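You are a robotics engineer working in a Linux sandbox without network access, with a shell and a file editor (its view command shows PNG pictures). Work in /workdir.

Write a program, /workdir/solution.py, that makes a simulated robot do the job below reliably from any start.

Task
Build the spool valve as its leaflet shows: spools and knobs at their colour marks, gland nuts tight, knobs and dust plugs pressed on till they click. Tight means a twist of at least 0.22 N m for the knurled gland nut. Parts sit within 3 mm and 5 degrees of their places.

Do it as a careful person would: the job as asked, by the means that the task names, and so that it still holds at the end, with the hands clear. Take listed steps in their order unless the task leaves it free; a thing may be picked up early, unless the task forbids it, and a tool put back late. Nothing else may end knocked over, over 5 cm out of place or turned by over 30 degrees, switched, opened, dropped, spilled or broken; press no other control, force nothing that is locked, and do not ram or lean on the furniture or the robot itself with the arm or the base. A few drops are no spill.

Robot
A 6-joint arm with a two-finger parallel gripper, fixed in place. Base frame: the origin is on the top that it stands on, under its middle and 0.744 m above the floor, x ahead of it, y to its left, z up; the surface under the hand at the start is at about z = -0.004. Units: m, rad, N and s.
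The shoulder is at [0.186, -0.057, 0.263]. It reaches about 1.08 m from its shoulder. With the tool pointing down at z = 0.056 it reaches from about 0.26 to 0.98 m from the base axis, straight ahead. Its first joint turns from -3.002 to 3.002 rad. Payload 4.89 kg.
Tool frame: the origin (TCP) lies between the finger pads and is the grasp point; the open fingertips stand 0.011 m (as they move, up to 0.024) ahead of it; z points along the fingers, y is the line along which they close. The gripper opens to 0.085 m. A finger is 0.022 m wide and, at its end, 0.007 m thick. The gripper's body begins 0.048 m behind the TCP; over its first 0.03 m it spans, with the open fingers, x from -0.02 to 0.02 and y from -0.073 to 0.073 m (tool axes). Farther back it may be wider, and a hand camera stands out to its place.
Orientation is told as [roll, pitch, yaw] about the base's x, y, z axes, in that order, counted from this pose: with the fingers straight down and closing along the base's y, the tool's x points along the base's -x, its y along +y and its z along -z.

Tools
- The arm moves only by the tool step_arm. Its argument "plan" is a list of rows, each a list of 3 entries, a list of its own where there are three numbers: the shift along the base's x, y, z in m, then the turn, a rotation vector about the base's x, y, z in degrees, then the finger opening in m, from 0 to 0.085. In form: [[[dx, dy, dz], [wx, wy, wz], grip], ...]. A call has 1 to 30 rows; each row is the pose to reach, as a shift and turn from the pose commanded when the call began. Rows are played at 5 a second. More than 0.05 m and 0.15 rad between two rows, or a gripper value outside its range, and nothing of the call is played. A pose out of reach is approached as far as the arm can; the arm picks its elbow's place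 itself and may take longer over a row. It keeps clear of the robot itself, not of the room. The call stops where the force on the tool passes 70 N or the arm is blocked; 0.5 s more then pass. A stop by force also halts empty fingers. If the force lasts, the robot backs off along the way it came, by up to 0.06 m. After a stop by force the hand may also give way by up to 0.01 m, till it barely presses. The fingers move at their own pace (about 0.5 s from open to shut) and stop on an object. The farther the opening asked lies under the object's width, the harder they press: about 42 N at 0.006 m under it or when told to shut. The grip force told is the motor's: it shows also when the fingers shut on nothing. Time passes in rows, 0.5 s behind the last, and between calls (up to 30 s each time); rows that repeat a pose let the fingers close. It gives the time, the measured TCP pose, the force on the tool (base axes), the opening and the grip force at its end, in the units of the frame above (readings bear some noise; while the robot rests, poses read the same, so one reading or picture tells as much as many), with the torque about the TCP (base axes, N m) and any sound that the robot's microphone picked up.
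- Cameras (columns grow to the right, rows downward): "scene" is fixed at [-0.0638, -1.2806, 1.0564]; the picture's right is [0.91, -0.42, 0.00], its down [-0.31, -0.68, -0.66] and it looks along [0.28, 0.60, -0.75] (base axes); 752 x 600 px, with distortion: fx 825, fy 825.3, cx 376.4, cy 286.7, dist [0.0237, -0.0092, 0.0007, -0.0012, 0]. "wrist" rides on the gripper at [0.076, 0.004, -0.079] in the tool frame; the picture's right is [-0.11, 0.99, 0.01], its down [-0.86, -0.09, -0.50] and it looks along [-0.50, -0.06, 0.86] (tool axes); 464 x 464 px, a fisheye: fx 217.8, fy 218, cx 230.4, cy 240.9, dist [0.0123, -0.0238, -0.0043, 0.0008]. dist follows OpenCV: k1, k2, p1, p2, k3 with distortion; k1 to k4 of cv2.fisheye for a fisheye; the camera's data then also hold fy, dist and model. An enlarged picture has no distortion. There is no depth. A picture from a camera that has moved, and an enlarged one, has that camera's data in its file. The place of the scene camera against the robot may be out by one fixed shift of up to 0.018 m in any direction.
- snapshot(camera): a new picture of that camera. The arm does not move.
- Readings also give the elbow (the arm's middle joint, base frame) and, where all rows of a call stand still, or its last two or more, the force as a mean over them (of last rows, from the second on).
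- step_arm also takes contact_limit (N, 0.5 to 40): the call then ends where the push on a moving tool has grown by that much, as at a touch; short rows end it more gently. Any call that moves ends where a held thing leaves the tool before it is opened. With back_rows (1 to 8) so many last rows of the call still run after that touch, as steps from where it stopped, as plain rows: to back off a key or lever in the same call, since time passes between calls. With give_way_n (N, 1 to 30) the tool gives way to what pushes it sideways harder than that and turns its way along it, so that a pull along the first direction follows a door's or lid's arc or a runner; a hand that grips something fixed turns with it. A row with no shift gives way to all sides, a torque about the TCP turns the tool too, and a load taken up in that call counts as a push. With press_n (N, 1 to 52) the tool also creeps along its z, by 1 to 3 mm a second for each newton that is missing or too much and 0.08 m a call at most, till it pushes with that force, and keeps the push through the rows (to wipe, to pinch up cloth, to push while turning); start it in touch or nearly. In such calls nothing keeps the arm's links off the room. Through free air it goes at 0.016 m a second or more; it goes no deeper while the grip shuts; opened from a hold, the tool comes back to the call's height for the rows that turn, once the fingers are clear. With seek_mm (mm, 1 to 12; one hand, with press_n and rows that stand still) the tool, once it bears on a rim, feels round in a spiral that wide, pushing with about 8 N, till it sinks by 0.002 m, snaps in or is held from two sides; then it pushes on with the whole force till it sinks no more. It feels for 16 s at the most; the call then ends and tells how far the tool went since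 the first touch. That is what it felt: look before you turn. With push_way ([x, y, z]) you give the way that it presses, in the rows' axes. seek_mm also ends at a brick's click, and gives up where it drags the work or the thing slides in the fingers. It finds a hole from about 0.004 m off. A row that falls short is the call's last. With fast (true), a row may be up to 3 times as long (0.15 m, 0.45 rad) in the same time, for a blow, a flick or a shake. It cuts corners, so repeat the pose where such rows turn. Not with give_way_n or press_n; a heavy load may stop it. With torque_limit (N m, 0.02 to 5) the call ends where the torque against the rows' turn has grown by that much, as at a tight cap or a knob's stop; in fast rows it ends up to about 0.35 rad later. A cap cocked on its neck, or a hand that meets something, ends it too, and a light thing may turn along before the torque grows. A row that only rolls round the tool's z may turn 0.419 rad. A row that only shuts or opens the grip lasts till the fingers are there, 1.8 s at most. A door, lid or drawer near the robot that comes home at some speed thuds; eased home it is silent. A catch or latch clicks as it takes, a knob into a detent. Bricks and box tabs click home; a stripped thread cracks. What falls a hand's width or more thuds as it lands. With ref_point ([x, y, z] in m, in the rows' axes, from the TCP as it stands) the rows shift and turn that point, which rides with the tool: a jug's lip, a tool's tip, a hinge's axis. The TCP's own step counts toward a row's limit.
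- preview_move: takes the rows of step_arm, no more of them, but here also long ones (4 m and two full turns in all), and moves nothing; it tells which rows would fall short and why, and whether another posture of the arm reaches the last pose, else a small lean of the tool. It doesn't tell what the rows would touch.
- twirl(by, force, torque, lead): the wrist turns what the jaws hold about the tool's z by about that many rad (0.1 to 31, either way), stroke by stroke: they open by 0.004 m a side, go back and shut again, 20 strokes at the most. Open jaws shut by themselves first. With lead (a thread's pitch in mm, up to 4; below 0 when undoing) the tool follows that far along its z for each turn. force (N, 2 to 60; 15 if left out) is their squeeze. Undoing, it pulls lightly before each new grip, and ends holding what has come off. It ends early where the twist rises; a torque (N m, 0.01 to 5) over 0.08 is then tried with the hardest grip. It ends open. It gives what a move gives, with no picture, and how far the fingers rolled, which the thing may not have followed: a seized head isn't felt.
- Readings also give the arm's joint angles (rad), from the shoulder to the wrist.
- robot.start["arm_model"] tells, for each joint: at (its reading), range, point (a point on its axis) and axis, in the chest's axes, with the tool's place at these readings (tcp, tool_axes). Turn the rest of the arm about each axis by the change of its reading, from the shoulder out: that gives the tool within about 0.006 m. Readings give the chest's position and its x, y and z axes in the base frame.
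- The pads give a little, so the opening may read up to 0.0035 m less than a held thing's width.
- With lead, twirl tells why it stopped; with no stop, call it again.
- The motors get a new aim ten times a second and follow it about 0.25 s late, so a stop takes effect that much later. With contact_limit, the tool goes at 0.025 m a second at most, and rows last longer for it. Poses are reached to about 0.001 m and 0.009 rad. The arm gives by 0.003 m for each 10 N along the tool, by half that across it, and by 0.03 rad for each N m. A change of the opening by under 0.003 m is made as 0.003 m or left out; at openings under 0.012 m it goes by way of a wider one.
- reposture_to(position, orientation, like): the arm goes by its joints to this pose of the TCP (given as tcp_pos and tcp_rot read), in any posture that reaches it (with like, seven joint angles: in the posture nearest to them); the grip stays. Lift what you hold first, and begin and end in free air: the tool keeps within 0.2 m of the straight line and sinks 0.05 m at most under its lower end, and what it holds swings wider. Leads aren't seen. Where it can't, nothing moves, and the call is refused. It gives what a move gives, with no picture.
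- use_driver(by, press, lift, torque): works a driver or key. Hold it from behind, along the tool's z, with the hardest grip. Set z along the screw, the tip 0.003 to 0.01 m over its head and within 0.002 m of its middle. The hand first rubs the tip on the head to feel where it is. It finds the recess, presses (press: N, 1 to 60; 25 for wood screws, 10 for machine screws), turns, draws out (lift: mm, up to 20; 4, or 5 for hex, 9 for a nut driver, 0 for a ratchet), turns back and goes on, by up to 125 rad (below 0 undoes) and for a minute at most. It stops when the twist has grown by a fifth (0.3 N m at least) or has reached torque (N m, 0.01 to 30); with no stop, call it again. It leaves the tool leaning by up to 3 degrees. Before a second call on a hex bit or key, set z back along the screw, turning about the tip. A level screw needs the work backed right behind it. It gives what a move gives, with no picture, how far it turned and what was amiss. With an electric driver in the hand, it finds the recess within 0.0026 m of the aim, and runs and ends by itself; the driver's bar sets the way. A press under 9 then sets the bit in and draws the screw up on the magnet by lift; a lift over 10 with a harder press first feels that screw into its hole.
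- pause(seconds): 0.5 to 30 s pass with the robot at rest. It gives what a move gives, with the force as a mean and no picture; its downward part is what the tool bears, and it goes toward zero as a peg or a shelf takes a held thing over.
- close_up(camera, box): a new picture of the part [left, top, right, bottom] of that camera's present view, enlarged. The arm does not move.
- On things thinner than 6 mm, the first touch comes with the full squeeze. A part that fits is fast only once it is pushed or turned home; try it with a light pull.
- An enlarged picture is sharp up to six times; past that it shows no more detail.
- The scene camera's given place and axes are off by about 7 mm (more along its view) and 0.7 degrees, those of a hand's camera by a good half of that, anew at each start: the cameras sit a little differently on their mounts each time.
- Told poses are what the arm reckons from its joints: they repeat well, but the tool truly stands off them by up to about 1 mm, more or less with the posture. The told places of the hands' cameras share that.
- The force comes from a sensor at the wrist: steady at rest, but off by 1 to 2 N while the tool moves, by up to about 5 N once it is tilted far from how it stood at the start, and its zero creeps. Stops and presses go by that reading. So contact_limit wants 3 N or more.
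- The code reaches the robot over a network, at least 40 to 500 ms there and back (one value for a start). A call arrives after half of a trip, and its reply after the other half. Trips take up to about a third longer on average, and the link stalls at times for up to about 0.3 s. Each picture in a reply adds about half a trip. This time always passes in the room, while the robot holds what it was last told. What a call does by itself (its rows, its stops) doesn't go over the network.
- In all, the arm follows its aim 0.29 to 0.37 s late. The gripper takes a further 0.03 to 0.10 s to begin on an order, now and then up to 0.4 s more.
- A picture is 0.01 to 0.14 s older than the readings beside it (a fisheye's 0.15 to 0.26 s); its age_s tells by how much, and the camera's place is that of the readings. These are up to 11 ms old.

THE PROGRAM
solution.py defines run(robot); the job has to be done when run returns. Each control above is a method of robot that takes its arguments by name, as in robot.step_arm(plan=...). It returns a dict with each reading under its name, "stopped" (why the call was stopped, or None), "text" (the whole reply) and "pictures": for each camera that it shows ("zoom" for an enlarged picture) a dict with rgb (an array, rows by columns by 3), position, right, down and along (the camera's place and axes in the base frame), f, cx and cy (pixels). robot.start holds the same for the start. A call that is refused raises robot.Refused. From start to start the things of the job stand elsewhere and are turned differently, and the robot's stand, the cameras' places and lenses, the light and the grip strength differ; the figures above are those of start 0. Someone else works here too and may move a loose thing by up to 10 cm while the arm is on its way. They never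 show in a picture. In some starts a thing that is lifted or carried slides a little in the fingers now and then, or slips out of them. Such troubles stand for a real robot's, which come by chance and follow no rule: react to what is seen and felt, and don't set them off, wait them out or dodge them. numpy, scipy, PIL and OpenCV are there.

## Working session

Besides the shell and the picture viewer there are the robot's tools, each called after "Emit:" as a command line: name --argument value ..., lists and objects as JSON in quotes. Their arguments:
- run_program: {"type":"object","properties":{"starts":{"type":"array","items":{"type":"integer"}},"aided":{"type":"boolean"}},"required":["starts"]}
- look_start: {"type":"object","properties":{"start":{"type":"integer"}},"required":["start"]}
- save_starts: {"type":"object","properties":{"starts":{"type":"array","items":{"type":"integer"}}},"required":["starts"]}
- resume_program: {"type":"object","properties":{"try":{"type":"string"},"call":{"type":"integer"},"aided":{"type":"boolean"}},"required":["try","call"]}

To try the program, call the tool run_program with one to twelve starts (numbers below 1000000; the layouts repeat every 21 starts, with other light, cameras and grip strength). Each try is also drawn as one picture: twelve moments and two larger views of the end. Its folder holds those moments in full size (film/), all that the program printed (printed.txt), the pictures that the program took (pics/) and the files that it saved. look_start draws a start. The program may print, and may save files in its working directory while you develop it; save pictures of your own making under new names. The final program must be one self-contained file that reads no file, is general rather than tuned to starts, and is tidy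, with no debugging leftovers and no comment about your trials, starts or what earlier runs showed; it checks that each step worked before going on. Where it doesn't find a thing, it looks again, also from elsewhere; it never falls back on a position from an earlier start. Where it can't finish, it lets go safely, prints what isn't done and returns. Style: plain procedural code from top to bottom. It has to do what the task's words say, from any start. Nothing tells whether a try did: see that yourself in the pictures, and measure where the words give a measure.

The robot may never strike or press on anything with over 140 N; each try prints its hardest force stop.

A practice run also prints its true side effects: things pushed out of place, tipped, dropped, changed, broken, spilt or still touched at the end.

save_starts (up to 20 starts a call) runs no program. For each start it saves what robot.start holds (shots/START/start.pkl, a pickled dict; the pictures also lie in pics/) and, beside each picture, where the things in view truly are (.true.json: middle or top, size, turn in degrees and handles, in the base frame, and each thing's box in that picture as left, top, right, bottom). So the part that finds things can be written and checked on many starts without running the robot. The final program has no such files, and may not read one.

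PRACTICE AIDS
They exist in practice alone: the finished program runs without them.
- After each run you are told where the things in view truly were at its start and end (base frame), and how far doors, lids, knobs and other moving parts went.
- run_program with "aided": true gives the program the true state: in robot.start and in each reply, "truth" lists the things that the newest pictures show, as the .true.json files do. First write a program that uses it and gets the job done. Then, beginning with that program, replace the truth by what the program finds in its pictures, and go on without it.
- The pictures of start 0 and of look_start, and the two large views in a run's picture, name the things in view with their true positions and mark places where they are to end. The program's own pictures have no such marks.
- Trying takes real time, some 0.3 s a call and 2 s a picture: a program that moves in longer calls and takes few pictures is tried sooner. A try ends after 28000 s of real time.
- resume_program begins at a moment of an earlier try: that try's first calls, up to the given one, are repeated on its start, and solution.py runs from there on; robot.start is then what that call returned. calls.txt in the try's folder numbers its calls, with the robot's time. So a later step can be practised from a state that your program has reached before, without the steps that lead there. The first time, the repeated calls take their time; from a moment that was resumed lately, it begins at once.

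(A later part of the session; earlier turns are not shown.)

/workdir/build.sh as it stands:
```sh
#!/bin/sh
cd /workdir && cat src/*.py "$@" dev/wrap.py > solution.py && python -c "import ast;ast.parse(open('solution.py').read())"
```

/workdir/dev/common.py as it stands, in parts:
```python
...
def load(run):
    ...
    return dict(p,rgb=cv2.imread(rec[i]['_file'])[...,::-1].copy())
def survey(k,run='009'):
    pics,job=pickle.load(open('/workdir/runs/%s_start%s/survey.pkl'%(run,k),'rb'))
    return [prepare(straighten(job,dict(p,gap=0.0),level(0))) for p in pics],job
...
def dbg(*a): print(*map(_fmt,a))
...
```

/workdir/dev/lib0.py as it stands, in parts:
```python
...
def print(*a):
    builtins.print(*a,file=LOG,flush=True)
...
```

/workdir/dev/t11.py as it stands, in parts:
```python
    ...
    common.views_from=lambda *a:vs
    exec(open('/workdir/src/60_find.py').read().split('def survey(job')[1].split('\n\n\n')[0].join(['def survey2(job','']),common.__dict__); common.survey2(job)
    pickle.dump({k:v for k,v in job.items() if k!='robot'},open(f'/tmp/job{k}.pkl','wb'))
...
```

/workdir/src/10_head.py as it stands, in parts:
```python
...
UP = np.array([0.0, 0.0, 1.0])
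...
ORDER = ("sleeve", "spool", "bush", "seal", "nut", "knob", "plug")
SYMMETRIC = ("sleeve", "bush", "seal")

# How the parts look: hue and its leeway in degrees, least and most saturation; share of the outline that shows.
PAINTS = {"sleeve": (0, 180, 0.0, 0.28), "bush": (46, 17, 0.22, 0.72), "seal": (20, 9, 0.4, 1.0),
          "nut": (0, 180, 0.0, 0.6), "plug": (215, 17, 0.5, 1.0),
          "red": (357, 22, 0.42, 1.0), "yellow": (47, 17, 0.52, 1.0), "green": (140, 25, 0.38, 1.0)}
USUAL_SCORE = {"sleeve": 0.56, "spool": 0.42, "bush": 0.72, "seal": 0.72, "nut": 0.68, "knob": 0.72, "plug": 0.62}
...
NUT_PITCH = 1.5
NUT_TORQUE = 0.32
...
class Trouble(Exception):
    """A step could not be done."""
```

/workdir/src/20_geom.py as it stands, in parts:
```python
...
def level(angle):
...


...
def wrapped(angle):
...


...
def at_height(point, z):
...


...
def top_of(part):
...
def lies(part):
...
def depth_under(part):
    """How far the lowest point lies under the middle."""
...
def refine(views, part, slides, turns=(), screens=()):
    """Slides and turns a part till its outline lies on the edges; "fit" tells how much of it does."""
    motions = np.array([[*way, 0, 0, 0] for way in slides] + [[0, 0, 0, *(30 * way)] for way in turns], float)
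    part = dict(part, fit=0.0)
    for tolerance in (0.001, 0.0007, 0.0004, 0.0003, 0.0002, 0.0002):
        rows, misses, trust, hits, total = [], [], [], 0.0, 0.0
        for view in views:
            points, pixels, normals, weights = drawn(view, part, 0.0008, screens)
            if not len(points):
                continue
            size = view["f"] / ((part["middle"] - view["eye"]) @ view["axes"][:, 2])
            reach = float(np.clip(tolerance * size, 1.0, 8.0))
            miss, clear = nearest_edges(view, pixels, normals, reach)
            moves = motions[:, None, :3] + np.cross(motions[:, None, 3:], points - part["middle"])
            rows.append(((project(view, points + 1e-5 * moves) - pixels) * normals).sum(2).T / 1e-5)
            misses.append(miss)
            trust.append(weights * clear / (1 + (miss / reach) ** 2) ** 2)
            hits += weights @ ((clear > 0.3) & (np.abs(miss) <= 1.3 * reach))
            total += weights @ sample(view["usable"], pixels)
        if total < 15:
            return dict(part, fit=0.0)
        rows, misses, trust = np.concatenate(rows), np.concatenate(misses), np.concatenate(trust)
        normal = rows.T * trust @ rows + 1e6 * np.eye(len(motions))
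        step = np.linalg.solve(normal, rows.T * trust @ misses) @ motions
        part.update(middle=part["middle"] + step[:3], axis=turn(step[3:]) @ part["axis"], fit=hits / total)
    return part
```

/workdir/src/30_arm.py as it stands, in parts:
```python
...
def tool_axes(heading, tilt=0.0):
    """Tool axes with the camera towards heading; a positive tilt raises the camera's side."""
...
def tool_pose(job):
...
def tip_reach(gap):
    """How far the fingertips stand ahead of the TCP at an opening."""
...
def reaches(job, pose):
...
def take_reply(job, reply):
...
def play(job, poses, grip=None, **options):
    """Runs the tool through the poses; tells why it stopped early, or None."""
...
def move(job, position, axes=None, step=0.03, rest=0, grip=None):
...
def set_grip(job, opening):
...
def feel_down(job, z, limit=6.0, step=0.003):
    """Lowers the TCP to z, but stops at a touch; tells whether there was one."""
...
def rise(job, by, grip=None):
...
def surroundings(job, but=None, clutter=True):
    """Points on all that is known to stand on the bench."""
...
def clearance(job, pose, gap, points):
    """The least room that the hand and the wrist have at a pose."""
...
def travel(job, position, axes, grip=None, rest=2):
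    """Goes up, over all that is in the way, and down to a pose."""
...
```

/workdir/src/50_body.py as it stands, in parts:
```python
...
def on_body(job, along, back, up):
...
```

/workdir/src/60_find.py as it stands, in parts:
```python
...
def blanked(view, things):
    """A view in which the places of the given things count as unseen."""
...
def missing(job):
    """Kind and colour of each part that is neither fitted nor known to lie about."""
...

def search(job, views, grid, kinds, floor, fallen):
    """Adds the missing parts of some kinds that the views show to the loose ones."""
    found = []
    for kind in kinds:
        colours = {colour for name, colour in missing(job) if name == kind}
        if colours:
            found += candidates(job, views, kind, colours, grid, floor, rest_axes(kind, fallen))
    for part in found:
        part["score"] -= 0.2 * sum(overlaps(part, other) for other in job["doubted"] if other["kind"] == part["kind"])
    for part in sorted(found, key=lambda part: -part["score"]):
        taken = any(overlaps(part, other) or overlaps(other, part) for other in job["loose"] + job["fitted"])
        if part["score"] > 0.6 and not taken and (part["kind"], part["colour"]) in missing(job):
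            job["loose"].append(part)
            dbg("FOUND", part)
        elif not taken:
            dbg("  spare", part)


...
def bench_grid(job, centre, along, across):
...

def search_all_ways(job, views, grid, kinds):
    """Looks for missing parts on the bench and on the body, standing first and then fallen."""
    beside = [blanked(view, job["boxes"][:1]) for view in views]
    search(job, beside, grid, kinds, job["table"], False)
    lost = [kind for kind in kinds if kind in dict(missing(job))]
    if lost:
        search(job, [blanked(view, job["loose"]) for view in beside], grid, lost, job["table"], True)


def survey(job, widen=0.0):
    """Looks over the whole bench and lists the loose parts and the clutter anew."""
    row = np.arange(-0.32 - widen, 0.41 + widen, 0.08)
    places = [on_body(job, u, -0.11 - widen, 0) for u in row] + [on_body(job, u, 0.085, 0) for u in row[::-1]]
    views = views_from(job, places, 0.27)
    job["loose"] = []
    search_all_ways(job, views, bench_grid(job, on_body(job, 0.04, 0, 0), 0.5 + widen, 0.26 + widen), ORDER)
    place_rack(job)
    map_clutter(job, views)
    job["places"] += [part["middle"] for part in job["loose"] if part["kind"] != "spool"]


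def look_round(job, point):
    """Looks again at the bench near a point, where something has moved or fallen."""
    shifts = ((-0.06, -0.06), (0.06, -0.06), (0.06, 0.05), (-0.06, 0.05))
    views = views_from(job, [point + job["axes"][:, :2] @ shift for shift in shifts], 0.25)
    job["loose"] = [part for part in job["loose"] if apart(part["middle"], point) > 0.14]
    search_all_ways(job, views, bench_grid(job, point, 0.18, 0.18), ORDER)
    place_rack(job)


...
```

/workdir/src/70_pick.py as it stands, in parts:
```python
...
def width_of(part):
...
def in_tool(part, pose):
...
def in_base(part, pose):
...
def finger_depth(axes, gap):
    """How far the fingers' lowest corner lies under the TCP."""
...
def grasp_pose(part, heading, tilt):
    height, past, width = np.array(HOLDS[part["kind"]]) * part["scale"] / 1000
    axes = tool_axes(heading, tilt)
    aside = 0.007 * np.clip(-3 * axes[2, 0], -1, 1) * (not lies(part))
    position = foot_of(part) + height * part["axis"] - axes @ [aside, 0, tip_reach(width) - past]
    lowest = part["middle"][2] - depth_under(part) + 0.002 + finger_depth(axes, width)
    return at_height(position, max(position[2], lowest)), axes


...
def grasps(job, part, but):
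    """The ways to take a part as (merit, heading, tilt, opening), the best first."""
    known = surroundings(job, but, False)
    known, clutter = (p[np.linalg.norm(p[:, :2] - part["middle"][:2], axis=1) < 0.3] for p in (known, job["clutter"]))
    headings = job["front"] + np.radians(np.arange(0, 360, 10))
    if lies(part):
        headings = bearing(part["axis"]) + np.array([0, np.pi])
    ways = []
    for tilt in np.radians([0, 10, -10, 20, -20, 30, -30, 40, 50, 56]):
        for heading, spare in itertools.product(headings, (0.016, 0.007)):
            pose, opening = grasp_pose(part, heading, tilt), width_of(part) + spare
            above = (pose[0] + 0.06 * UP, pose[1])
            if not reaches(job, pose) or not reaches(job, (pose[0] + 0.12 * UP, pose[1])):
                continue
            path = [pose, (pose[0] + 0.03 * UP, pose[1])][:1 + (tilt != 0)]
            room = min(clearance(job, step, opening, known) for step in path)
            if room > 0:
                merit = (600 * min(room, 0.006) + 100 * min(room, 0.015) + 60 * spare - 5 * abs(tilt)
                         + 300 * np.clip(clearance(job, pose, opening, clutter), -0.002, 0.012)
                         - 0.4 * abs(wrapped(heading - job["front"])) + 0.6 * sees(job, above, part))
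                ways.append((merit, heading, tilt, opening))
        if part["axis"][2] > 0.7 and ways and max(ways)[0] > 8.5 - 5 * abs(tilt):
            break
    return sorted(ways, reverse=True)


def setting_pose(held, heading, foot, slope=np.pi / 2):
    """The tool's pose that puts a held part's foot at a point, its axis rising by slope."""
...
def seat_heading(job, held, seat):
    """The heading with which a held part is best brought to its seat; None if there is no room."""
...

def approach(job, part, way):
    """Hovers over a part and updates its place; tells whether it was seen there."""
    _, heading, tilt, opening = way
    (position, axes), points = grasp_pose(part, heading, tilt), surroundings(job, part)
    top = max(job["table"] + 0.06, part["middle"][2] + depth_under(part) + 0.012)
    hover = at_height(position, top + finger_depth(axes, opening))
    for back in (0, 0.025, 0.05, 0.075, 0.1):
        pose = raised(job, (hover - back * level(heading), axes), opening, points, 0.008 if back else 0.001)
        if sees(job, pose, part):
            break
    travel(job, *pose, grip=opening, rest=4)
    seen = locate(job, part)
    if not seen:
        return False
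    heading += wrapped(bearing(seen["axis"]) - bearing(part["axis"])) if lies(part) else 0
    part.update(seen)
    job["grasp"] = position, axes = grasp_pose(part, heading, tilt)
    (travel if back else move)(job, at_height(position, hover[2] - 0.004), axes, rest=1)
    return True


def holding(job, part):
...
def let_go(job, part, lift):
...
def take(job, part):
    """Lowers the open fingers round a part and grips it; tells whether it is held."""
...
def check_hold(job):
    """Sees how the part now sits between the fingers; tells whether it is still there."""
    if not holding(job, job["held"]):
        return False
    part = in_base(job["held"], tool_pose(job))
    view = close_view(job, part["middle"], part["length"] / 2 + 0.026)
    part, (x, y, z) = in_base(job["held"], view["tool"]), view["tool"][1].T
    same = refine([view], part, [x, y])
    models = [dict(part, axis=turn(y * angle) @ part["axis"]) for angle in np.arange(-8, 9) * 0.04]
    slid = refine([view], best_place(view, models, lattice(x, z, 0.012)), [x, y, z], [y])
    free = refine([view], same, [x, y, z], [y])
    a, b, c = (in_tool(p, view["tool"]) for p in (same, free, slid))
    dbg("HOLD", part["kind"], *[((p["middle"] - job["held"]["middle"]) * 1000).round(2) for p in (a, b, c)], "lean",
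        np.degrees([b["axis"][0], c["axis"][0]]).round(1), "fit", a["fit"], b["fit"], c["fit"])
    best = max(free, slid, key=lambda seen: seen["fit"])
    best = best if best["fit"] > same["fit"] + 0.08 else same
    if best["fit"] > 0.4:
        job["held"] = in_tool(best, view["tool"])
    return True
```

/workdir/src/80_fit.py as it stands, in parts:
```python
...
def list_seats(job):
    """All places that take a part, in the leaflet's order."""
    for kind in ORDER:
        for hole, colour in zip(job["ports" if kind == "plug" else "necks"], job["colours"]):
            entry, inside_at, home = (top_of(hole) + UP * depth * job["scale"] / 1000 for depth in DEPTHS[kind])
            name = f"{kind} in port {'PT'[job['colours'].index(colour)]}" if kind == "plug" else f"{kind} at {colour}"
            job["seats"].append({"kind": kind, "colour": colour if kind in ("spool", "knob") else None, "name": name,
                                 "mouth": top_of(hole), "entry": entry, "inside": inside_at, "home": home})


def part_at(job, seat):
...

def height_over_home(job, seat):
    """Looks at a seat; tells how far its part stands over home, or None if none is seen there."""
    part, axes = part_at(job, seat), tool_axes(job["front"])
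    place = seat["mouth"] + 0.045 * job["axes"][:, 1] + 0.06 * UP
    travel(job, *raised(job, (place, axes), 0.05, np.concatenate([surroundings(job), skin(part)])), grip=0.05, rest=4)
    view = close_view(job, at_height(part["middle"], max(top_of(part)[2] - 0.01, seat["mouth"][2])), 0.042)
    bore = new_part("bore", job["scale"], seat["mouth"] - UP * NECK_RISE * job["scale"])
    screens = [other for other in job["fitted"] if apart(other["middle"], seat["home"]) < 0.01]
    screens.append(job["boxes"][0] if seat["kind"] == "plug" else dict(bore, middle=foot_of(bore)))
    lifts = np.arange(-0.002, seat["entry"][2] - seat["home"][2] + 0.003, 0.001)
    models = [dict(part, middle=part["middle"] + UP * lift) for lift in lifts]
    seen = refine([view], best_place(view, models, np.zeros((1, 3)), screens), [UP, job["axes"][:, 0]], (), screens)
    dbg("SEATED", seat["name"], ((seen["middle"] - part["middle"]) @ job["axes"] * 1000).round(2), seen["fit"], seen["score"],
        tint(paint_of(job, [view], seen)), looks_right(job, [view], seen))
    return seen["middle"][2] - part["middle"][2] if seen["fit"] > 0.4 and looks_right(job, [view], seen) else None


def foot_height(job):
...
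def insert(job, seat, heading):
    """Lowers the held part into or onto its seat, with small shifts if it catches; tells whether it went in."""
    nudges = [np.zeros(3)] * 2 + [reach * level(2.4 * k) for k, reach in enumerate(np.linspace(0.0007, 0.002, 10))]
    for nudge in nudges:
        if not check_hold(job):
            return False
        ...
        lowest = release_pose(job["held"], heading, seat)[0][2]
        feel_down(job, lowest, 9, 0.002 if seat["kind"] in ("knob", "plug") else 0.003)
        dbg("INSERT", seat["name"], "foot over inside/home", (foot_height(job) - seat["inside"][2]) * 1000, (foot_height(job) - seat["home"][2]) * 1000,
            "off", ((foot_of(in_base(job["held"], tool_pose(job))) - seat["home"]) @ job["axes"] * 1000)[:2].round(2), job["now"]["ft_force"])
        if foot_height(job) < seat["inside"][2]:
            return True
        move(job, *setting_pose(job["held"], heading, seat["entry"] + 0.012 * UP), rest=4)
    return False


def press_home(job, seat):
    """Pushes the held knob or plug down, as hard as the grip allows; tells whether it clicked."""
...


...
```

View /workdir/v/a.png

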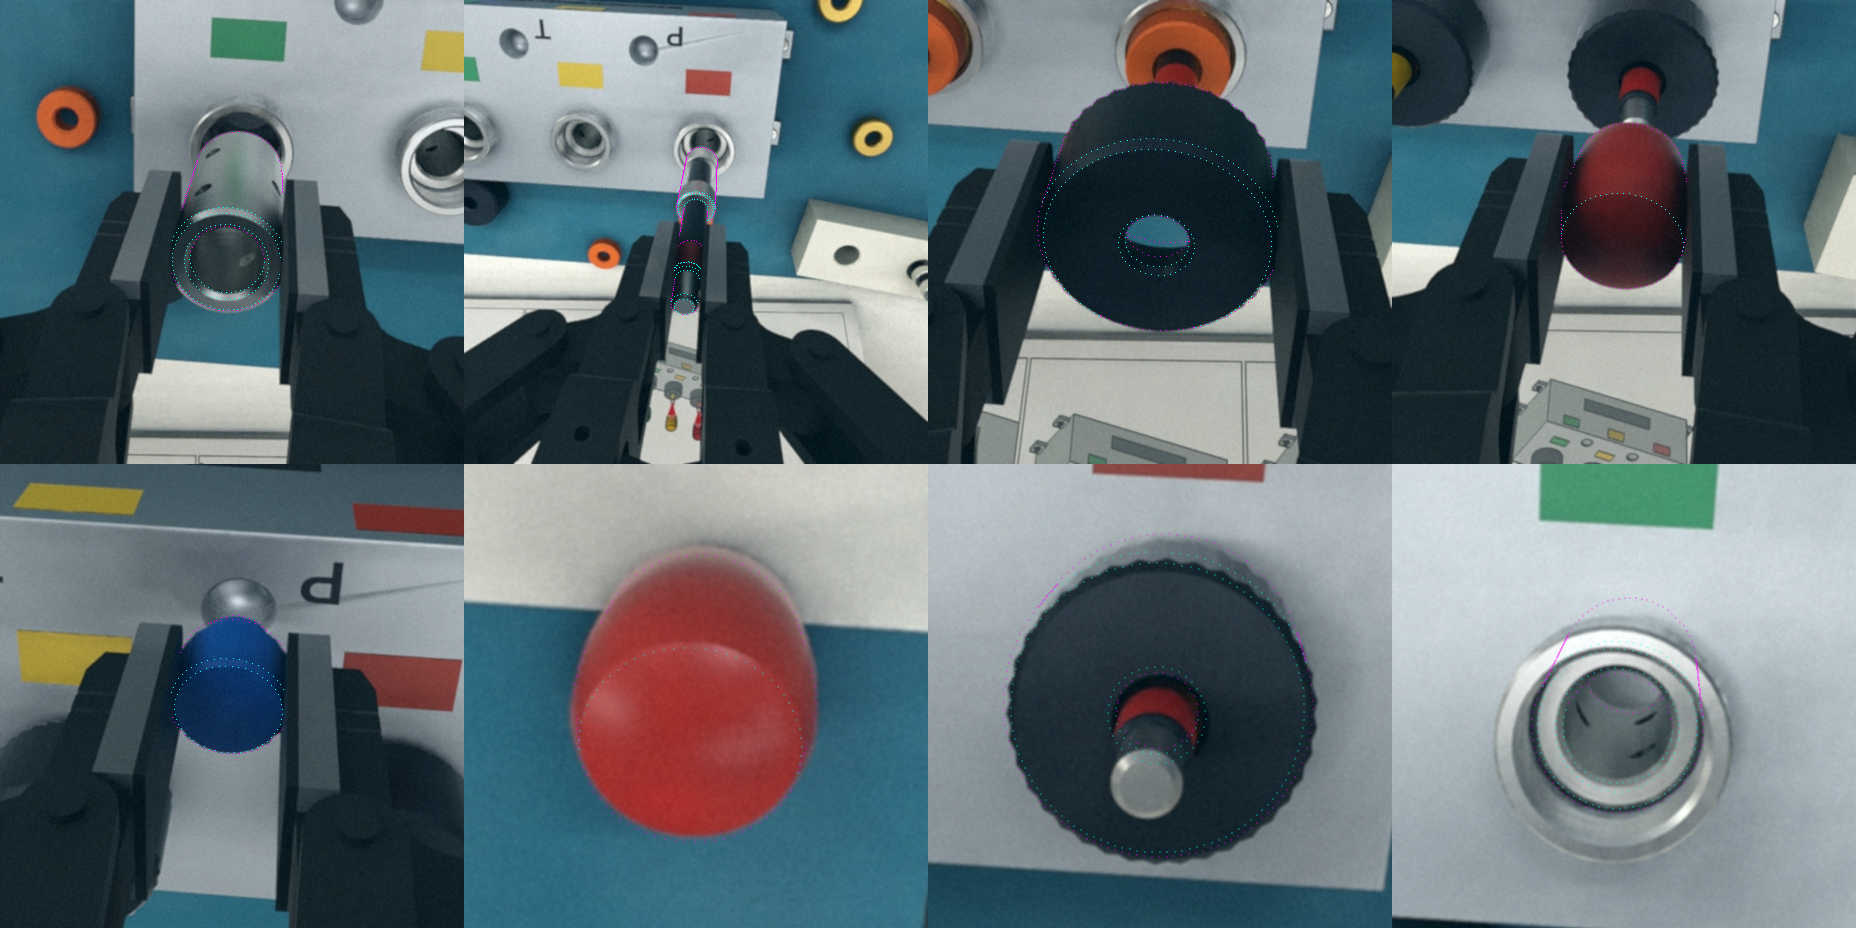

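```bash
cd /workdir && python - <<'E'
s=open('src/20_geom.py').read()
s=s.replace("(0.001, 0.0007, 0.0004, 0.0003, 0.0002, 0.0002)","(0.001, 0.0007, 0.0005, 0.0004, 0.0003, 0.0003)").replace("<= 1.3 * reach","<= 1.5 * reach")
open('src/20_geom.py','w').write(s)
s=open('src/10_head.py').read()
s=s.replace('"red": (357, 22, 0.42, 1.0), "yellow": (47, 17, 0.52, 1.0), "green": (140, 25, 0.38, 1.0)','"red": (355, 28, 0.42, 1.0), "yellow": (53, 24, 0.52, 1.0), "green": (138, 30, 0.38, 1.0)')
s=s.replace('SYMMETRIC = ("sleeve", "bush", "seal")\n','SYMMETRIC = ("sleeve", "bush", "seal")\nPRESSED = ("knob", "plug")\n')
open('src/10_head.py','w').write(s)
s=open('src/60_find.py').read()
old=s[s.index('    lost = [kind for kind in kinds'):s.index('def survey(')]
s=s.replace(old,'''    if missing(job):
        search(job, [blanked(view, job["loose"]) for view in beside], grid, job["table"], True)
    for fallen in (False, True):
        if missing(job):
            top = bench_grid(job, job["boxes"][0]["middle"], *job["boxes"][0]["half"][:2])
            search(job, [blanked(view, job["fitted"]) for view in views], top, job["origin"][2], fallen)


''').replace("def search_all_ways(job, views, grid, kinds):","def search_all_ways(job, views, grid):").replace("beside, grid, kinds, job","beside, grid, job").replace("0.26 + widen), ORDER)","0.26 + widen))").replace("0.18, 0.18), ORDER)","0.18, 0.18))").replace("def search(job, views, grid, kinds, floor, fallen):","def search(job, views, grid, floor, fallen):").replace("for kind in kinds:","for kind in ORDER:").replace("missing parts of some kinds","missing parts")
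open('src/60_find.py','w').write(s)

s=open('src/70_pick.py').read()
s=s.replace("[0, 10, -10, 20, -20, 30, -30, 40, 50, 56]","[0, 10, -10, 20, -20, 30, -30, 40, -40, 50, 58]")
s=s.replace('''        if part["axis"][2] > 0.7 and ways''','''        if part["axis"][2] > 0.7 and ways''')
s=s.replace('''def approach(''','''def resting_pose(job, held, heading, place, slope):
    """The tool's pose that sets a held part down on the bench, its axis rising by slope."""
    position, axes = setting_pose(held, heading, place, slope)
    part = in_base(held, (position, axes))
    position = position + at_height(place, job["table"] + depth_under(part)) - part["middle"]
    return at_height(position, max(position[2], job["table"] + 0.001 + finger_depth(axes, width_of(held)))), axes


def distinct_holds(part, ways):
    """For each angle at which a part can sit in the fingers, the best way and the part in tool axes."""
    holds = {}
    for way in ways:
        held = in_tool(part, grasp_pose(part, *way[1:3]))
        holds.setdefault(tuple(np.round(held["axis"], 1)), (way, held))
    return list(holds.values())


def direct_way(job, part, seat):
    """The best way to take a part such that it can go straight to its seat; or None."""
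    holds = distinct_holds(part, grasps(job, part, part))
    return next((way for way, held in holds if seat_heading(job, held, seat) is not None), None)


def staged_way(job, part):
    """A way to take a part and to set it down at a free place, as near to upright as can be; or None."""
    points, holds = surroundings(job, part), distinct_holds(part, grasps(job, part, part))
    places = np.array(job["places"])
    space = np.minimum(cKDTree(points[:, :2]).query(places[:, :2])[0], 0.1)
    merits = space - 0.1 * np.abs(np.linalg.norm((places - job["shoulder"])[:, :2], axis=1) - 0.55)
    slopes = [np.pi / 2] * (part["kind"] != "spool") + [0.0] + [-np.pi / 2] * bool(part["axis"][2] < -0.7)
    for slope, place in itertools.product(slopes, places[np.argsort(-merits)[:5]]):
        near, plans = points[np.linalg.norm(points[:, :2] - place[:2], axis=1) < 0.4], []
        for (way, held), heading in itertools.product(holds, np.radians(np.arange(0, 360, 20))):
            pose = resting_pose(job, held, heading, place, slope)
            if -pose[1][2, 2] > 0.5 and reaches(job, pose) and reaches(job, (pose[0] + 0.12 * UP, pose[1])):
                room = clearance(job, pose, way[3], near)
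                if room > 0.004:
                    merit = way[0] + 200 * min(room, 0.015) - 10 * np.arccos(min(1, -pose[1][2, 2]))
                    plans.append((merit, way, heading, in_base(held, pose)))
        for _, way, heading, staged in sorted(plans, key=lambda plan: -plan[0])[:24]:
            if slope or any(-held["axis"][2] > 0.75 and next_way[0] > 2
                            for next_way, held in distinct_holds(staged, grasps(job, staged, part))):
                return way, (heading, place, slope)
    return None


def approach(''')
s+='''

def set_down(job, heading, place, slope):
    """Puts the held part on the bench; tells whether it was still there to put."""
    position, axes = resting_pose(job, job["held"], heading, place, slope)
    if travel(job, position + 0.02 * UP, axes, rest=4) or not check_hold(job):
        return False
    position, axes = resting_pose(job, job["held"], heading, place, slope)
    move(job, position + 0.012 * UP, axes)
    feel_down(job, position[2] - 0.0005, 4, 0.002)
    part = in_base(job["held"], (position, axes))
    job["loose"].append(dict(part, middle=at_height(part["middle"], job["table"] + depth_under(part))))
    let_go(job, part, 0.05)
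    return True
'''
open('src/70_pick.py','w').write(s)

s=open('src/80_fit.py').read()
s=s.replace('''seat["mouth"] + 0.045 * job["axes"][:, 1] + 0.06 * UP''','''seat["mouth"] + 0.065 * UP''').replace('seat["kind"] in ("knob", "plug")','seat["kind"] in PRESSED')
s=s[:s.index('def press_home')]+'''def clicked(job):
    return any("snap" in sound or "click" in sound for sound in job["heard"])


def push_down(job, seat, height, force):
    """Presses with the fingertips on a part that stands at a height over home."""
    gap = 0.014 if seat["kind"] in ("bush", "seal") else 0.0
    end = top_of(part_at(job, seat)) + UP * tip_reach(gap)
    end[2] = max(end[2], seat["mouth"][2] + tip_reach(gap))
    move(job, at_height(end, max(job["aim"][0][2], end[2] + height + 0.008)), tool_axes(job["front"]))
    set_grip(job, gap)
    feel_down(job, end[2] - 0.002, 5)
    if force > 40:
        play(job, [job["aim"]] * 12, press_n=force)
        rise(job, 0.025)
    else:
        feel_down(job, end[2] - 0.002 - force * 0.00035, force, 0.001)
    rise(job, 0.02 + seat["entry"][2] - seat["home"][2])


def tighten(job, seat, height):
    """Screws a nut down from a height over home; tells whether the twist asked for was reached."""
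    nut = part_at(job, seat)
    position, axes = grasp_pose(dict(nut, middle=nut["middle"] + UP * height), job["front"], 0)
    move(job, position, axes, step=0.015, rest=1, grip=width_of(nut) + 0.009)
    reply = take_reply(job, job["robot"].twirl(by=31, force=15, torque=NUT_TORQUE, lead=NUT_PITCH))
    job["aim"], job["grip"] = tool_pose(job), min(reply["finger_gap"], 0.085)
    rise(job, 0.045)
    return "torque asked" in (reply["stopped"] or "")


def finish(job, seat):
    """Brings an inserted part home and checks it by sight, and by click or twist; tells whether it is there."""
    kind, height = seat["kind"], foot_height(job) - seat["home"][2]
    if kind in PRESSED and not clicked(job):
        feel_down(job, job["aim"][0][2] - height - 0.011, 26, 0.001)
    let_go(job, job["held"], 0.04)
    fast = tighten(job, seat, height) if kind == "nut" else clicked(job) or kind not in PRESSED
    for force in (36, 52, 52, None):
        seen = height_over_home(job, seat, 0)
        seen = height_over_home(job, seat, 0.6) if seen is None else seen
        if seen is None:
            look_round(job, seat["home"])
            if (kind, seat["colour"]) not in missing(job):
                return False
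        height = seen or 0.0
        if fast and height < 0.0025:
            return True
        if force is None:
            raise Trouble(f"the {seat['name']} does not go home")
        dbg("HELP", seat["name"], height, fast)
        if kind == "nut":
            fast = tighten(job, seat, height)
        else:
            push_down(job, seat, height, force if kind in PRESSED else force / 2)
            fast = fast or clicked(job)


def recover(job, point):
    """After a mishap with a part: keeps it if it is still held, or else looks for it near a point."""
    dbg("TROUBLE", job["now"]["stopped"], job["now"]["finger_gap"], job["heard"])
    if job["held"] and holding(job, job["held"]):
        return
    if job["held"]:
        job["held"] = None
        take_reply(job, job["robot"].pause(seconds=3))
    look_round(job, point)
    dbg("TRUTH", [(t["name"], t["centre"], t["tilt"]) for t in _TRUTH if t["tilt"] > 5])


def fetch(job, seat):
    """Takes a part for a seat, or makes one step towards that: a search, or setting it down better."""
    parts = [part for part in job["loose"] if (part["kind"], part["colour"]) == (seat["kind"], seat["colour"])]
    if not parts:
        if seat["surveys"] == 3:
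            raise Trouble(f"the {seat['name']} was not found")
        survey(job, 0.06 * seat["surveys"])
        seat["surveys"] += 1
        return
    plans = [(way, None, part) for part in parts if (way := direct_way(job, part, seat))]
    plans = plans or [(*staged, part) for part in parts if (staged := staged_way(job, part))]
    if not plans:
        raise Trouble(f"there is no room to take the {seat['name']}")
    way, stage, part = max(plans, key=lambda plan: plan[0])
    dbg("TAKE", seat["name"], part, way[0], np.degrees([wrapped(way[1] - job["front"]), way[2]]), way[3], stage)
    if not approach(job, part, way):
        job["doubted"].append(part)
        recover(job, part["middle"])
    elif not take(job, part):
        recover(job, part["middle"])
    elif stage and not set_down(job, *stage):
        recover(job, tool_pose(job)[0])


def fit_part(job, seat):
    """Fetches and fits one part, starting over after each mishap."""
    for _ in range(14):
        if not job["held"]:
            fetch(job, seat)
        if not job["held"]:
            continue
        heading = seat_heading(job, job["held"], seat)
        if heading is None:
            raise Trouble(f"the {seat['name']} sits askew in the fingers")
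        job["heard"] = []
        stopped = travel(job, *setting_pose(job["held"], heading, seat["entry"] + 0.012 * UP), rest=4)
        if stopped or not insert(job, seat, heading):
            recover(job, tool_pose(job)[0])
        elif finish(job, seat):
            job["fitted"].append(part_at(job, seat))
            return
    raise Trouble(f"the {seat['name']} could not be fitted")
'''
s=s.replace("def height_over_home(job, seat):","def height_over_home(job, seat, swing):").replace('''part_at(job, seat), tool_axes(job["front"])
    place''','''part_at(job, seat), tool_axes(job["front"] + swing)
    place''').replace('"home": home})','"home": home, "surveys": 0})')
s=s.replace('''        if foot_height(job) < seat["inside"][2]:
            return True
''','''        if not holding(job, job["held"]):
            return False
        if foot_height(job) < seat["inside"][2]:
            return True
''').replace('''rest=4)
    return False


def clicked''','''rest=4)
    raise Trouble(f"the {seat['name']} does not go in")


def clicked''').replace("tells whether it went in.","tells whether it is still held.")
open('src/80_fit.py','w').write(s)
E
./build.sh; cd dev; cat > t13.py <<'E'
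from common import *
job=pickle.load(open('/tmp/job5.pkl','rb'))
for kind,axis in (('sleeve',level(1)),('spool',level(2)),('nut',-UP),('plug',-UP),('knob',level(4)),('seal',level(0))):
    part=[p for p in job['loose'] if p['kind']==kind][0]; keep=dict(part)
    if kind=='spool': part['middle']=on_body(job,0.0,-0.2,0)+[0.1,-0.4,0]
    part['axis']=axis; part['middle']=at_height(part['middle'],job['table']+depth_under(part))
    seat=[s for s in job['seats'] if s['kind']==kind][0]
    for k in range(4):
        t=time.time(); w=direct_way(job,part,seat)
        if w: print(kind,'direct',np.round(w,2),round(time.time()-t,1)); break
        st=staged_way(job,part)
        if not st: print(kind,'NONE'); break
        held=in_tool(part,grasp_pose(part,*st[0][1:3])); pose=resting_pose(job,held,*st[1]); new=in_base(held,pose)
        print(kind,'stage',np.round(st[0],2),st[1],'tilt',np.degrees(np.arcsin(pose[1][2,0])).round(),'drop',round(new['middle'][2]-depth_under(new)-job['table'],4),new['axis'],round(time.time()-t,1))
        part.update(new,middle=at_height(new['middle'],job['table']+depth_under(new)))
    part.update(keep)
E
python t13.py
```

```text
sleeve stage [3.1  4.14 0.   0.04] (np.float64(1.7453292519943295), array([ 0.407 , -0.4494,  0.0154]), 0.0) tilt 0.0 drop -0.0 [ 0.1736 -0.9848  0.    ] 3.2
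sleeve direct [3.78 1.75 0.87 0.04] 0.1
spool direct [5.11 5.14 0.87 0.03] 0.2
nut stage [9.6  2.47 0.   0.06] (np.float64(5.585053606381854), array([ 0.2108, -0.5131,  0.0004]), -1.5707963267948966) tilt 0.0 drop 0.0 [ 0.  0. -1.] 7.4
nut stage [9.6  2.47 0.   0.06] (np.float64(5.585053606381854), array([ 0.2108, -0.5131,  0.0004]), -1.5707963267948966) tilt 0.0 drop 0.0 [ 0.  0. -1.] 7.4
nut stage [9.6  2.47 0.   0.06] (np.float64(5.585053606381854), array([ 0.2108, -0.5131,  0.0004]), -1.5707963267948966) tilt 0.0 drop -0.0 [ 0.  0. -1.] 7.3
nut stage [9.6  2.47 0.   0.06] (np.float64(5.585053606381854), array([ 0.2108, -0.5131,  0.0004]), -1.5707963267948966) tilt 0.0 drop 0.0 [ 0.  0. -1.] 7.1
plug stage [ 5.83 -2.94  0.87  0.04] (np.float64(0.0), array([ 0.266 , -0.6216, -0.0001]), 0.0) tilt -40.0 drop 0.0068 [-1.  0.  0.] 2.3
plug stage [ 6.04  3.14 -0.7   0.04] (np.float64(1.0471975511965976), array([ 0.266 , -0.6216, -0.0001]), 1.5707963267948966) tilt 50.0 drop 0.0 [-0. -0.  1.] 0.4
plug direct [10.26 -3.11  0.    0.04] 0.1
knob stage [ 6.22 -2.28 -0.7   0.04] (np.float64(0.0), array([ 0.3488, -0.6471,  0.0039]), 1.5707963267948966) tilt 50.0 drop 0.0002 [0. 0. 1.] 0.3
knob direct [10.26 -3.11  0.    0.04] 0.1
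seal stage [3.75 3.14 1.01 0.04] (np.float64(0.0), array([ 0.2459, -0.6882, -0.0055]), 1.5707963267948966) tilt -32.0 drop 0.0038 [-0. -0.  1.] 0.3
seal direct [10.26 -3.11  0.    0.04] 0.1
```

```bash
cd /workdir && python - <<'E'
s=open('src/70_pick.py').read()
s=s.replace('''* (not lies(part))''','''* (part["axis"][2] > 0.7)''')
s=s.replace('''                    merit = way[0] + 200 * min(room, 0.015) - 10 * np.arccos(min(1, -pose[1][2, 2]))
                    plans.append((merit, way, heading, in_base(held, pose)))
''','''                    staged = in_base(held, pose)
                    fall = staged["middle"][2] - depth_under(staged) - job["table"]
                    merit = way[0] + 200 * min(room, 0.015) - 500 * fall - 8 * np.arccos(min(1, -pose[1][2, 2]))
                    plans.append((merit, way, heading, staged))
''').replace('''any(-held["axis"][2] > 0.75 and''','''any(-held["axis"][2] > (0.75 if part["kind"] == "spool" else 0.6) and''')
open('src/70_pick.py','w').write(s)
E
cd dev; python t13.py | grep "nut\|plug"; cd ..; ./build.sh
```

```text
nut stage [ 4.59 -0.67  0.87  0.06] (np.float64(2.443460952792061), array([ 0.2108, -0.5131,  0.0004]), 0.0) tilt -40.0 drop 0.0 [ 0.766  -0.6428  0.    ] 3.1
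nut stage [ 3.03 -0.7  -0.7   0.06] (np.float64(5.934119456780721), array([ 0.2108, -0.5131,  0.0004]), 1.5707963267948966) tilt 50.0 drop 0.0007 [-0. -0.  1.] 0.4
nut direct [9.6  2.47 0.   0.06] 0.1
plug stage [ 5.87 -3.11  0.87  0.04] (np.float64(0.0), array([ 0.266 , -0.6216, -0.0001]), 0.0) tilt -40.0 drop 0.0023 [-1.  0.  0.] 2.2
plug stage [ 6.04  3.14 -0.7   0.04] (np.float64(1.3962634015954636), array([ 0.266 , -0.6216, -0.0001]), 1.5707963267948966) tilt 50.0 drop 0.0 [-0. -0.  1.] 0.3
plug direct [10.26 -3.11  0.    0.04] 0.1
```

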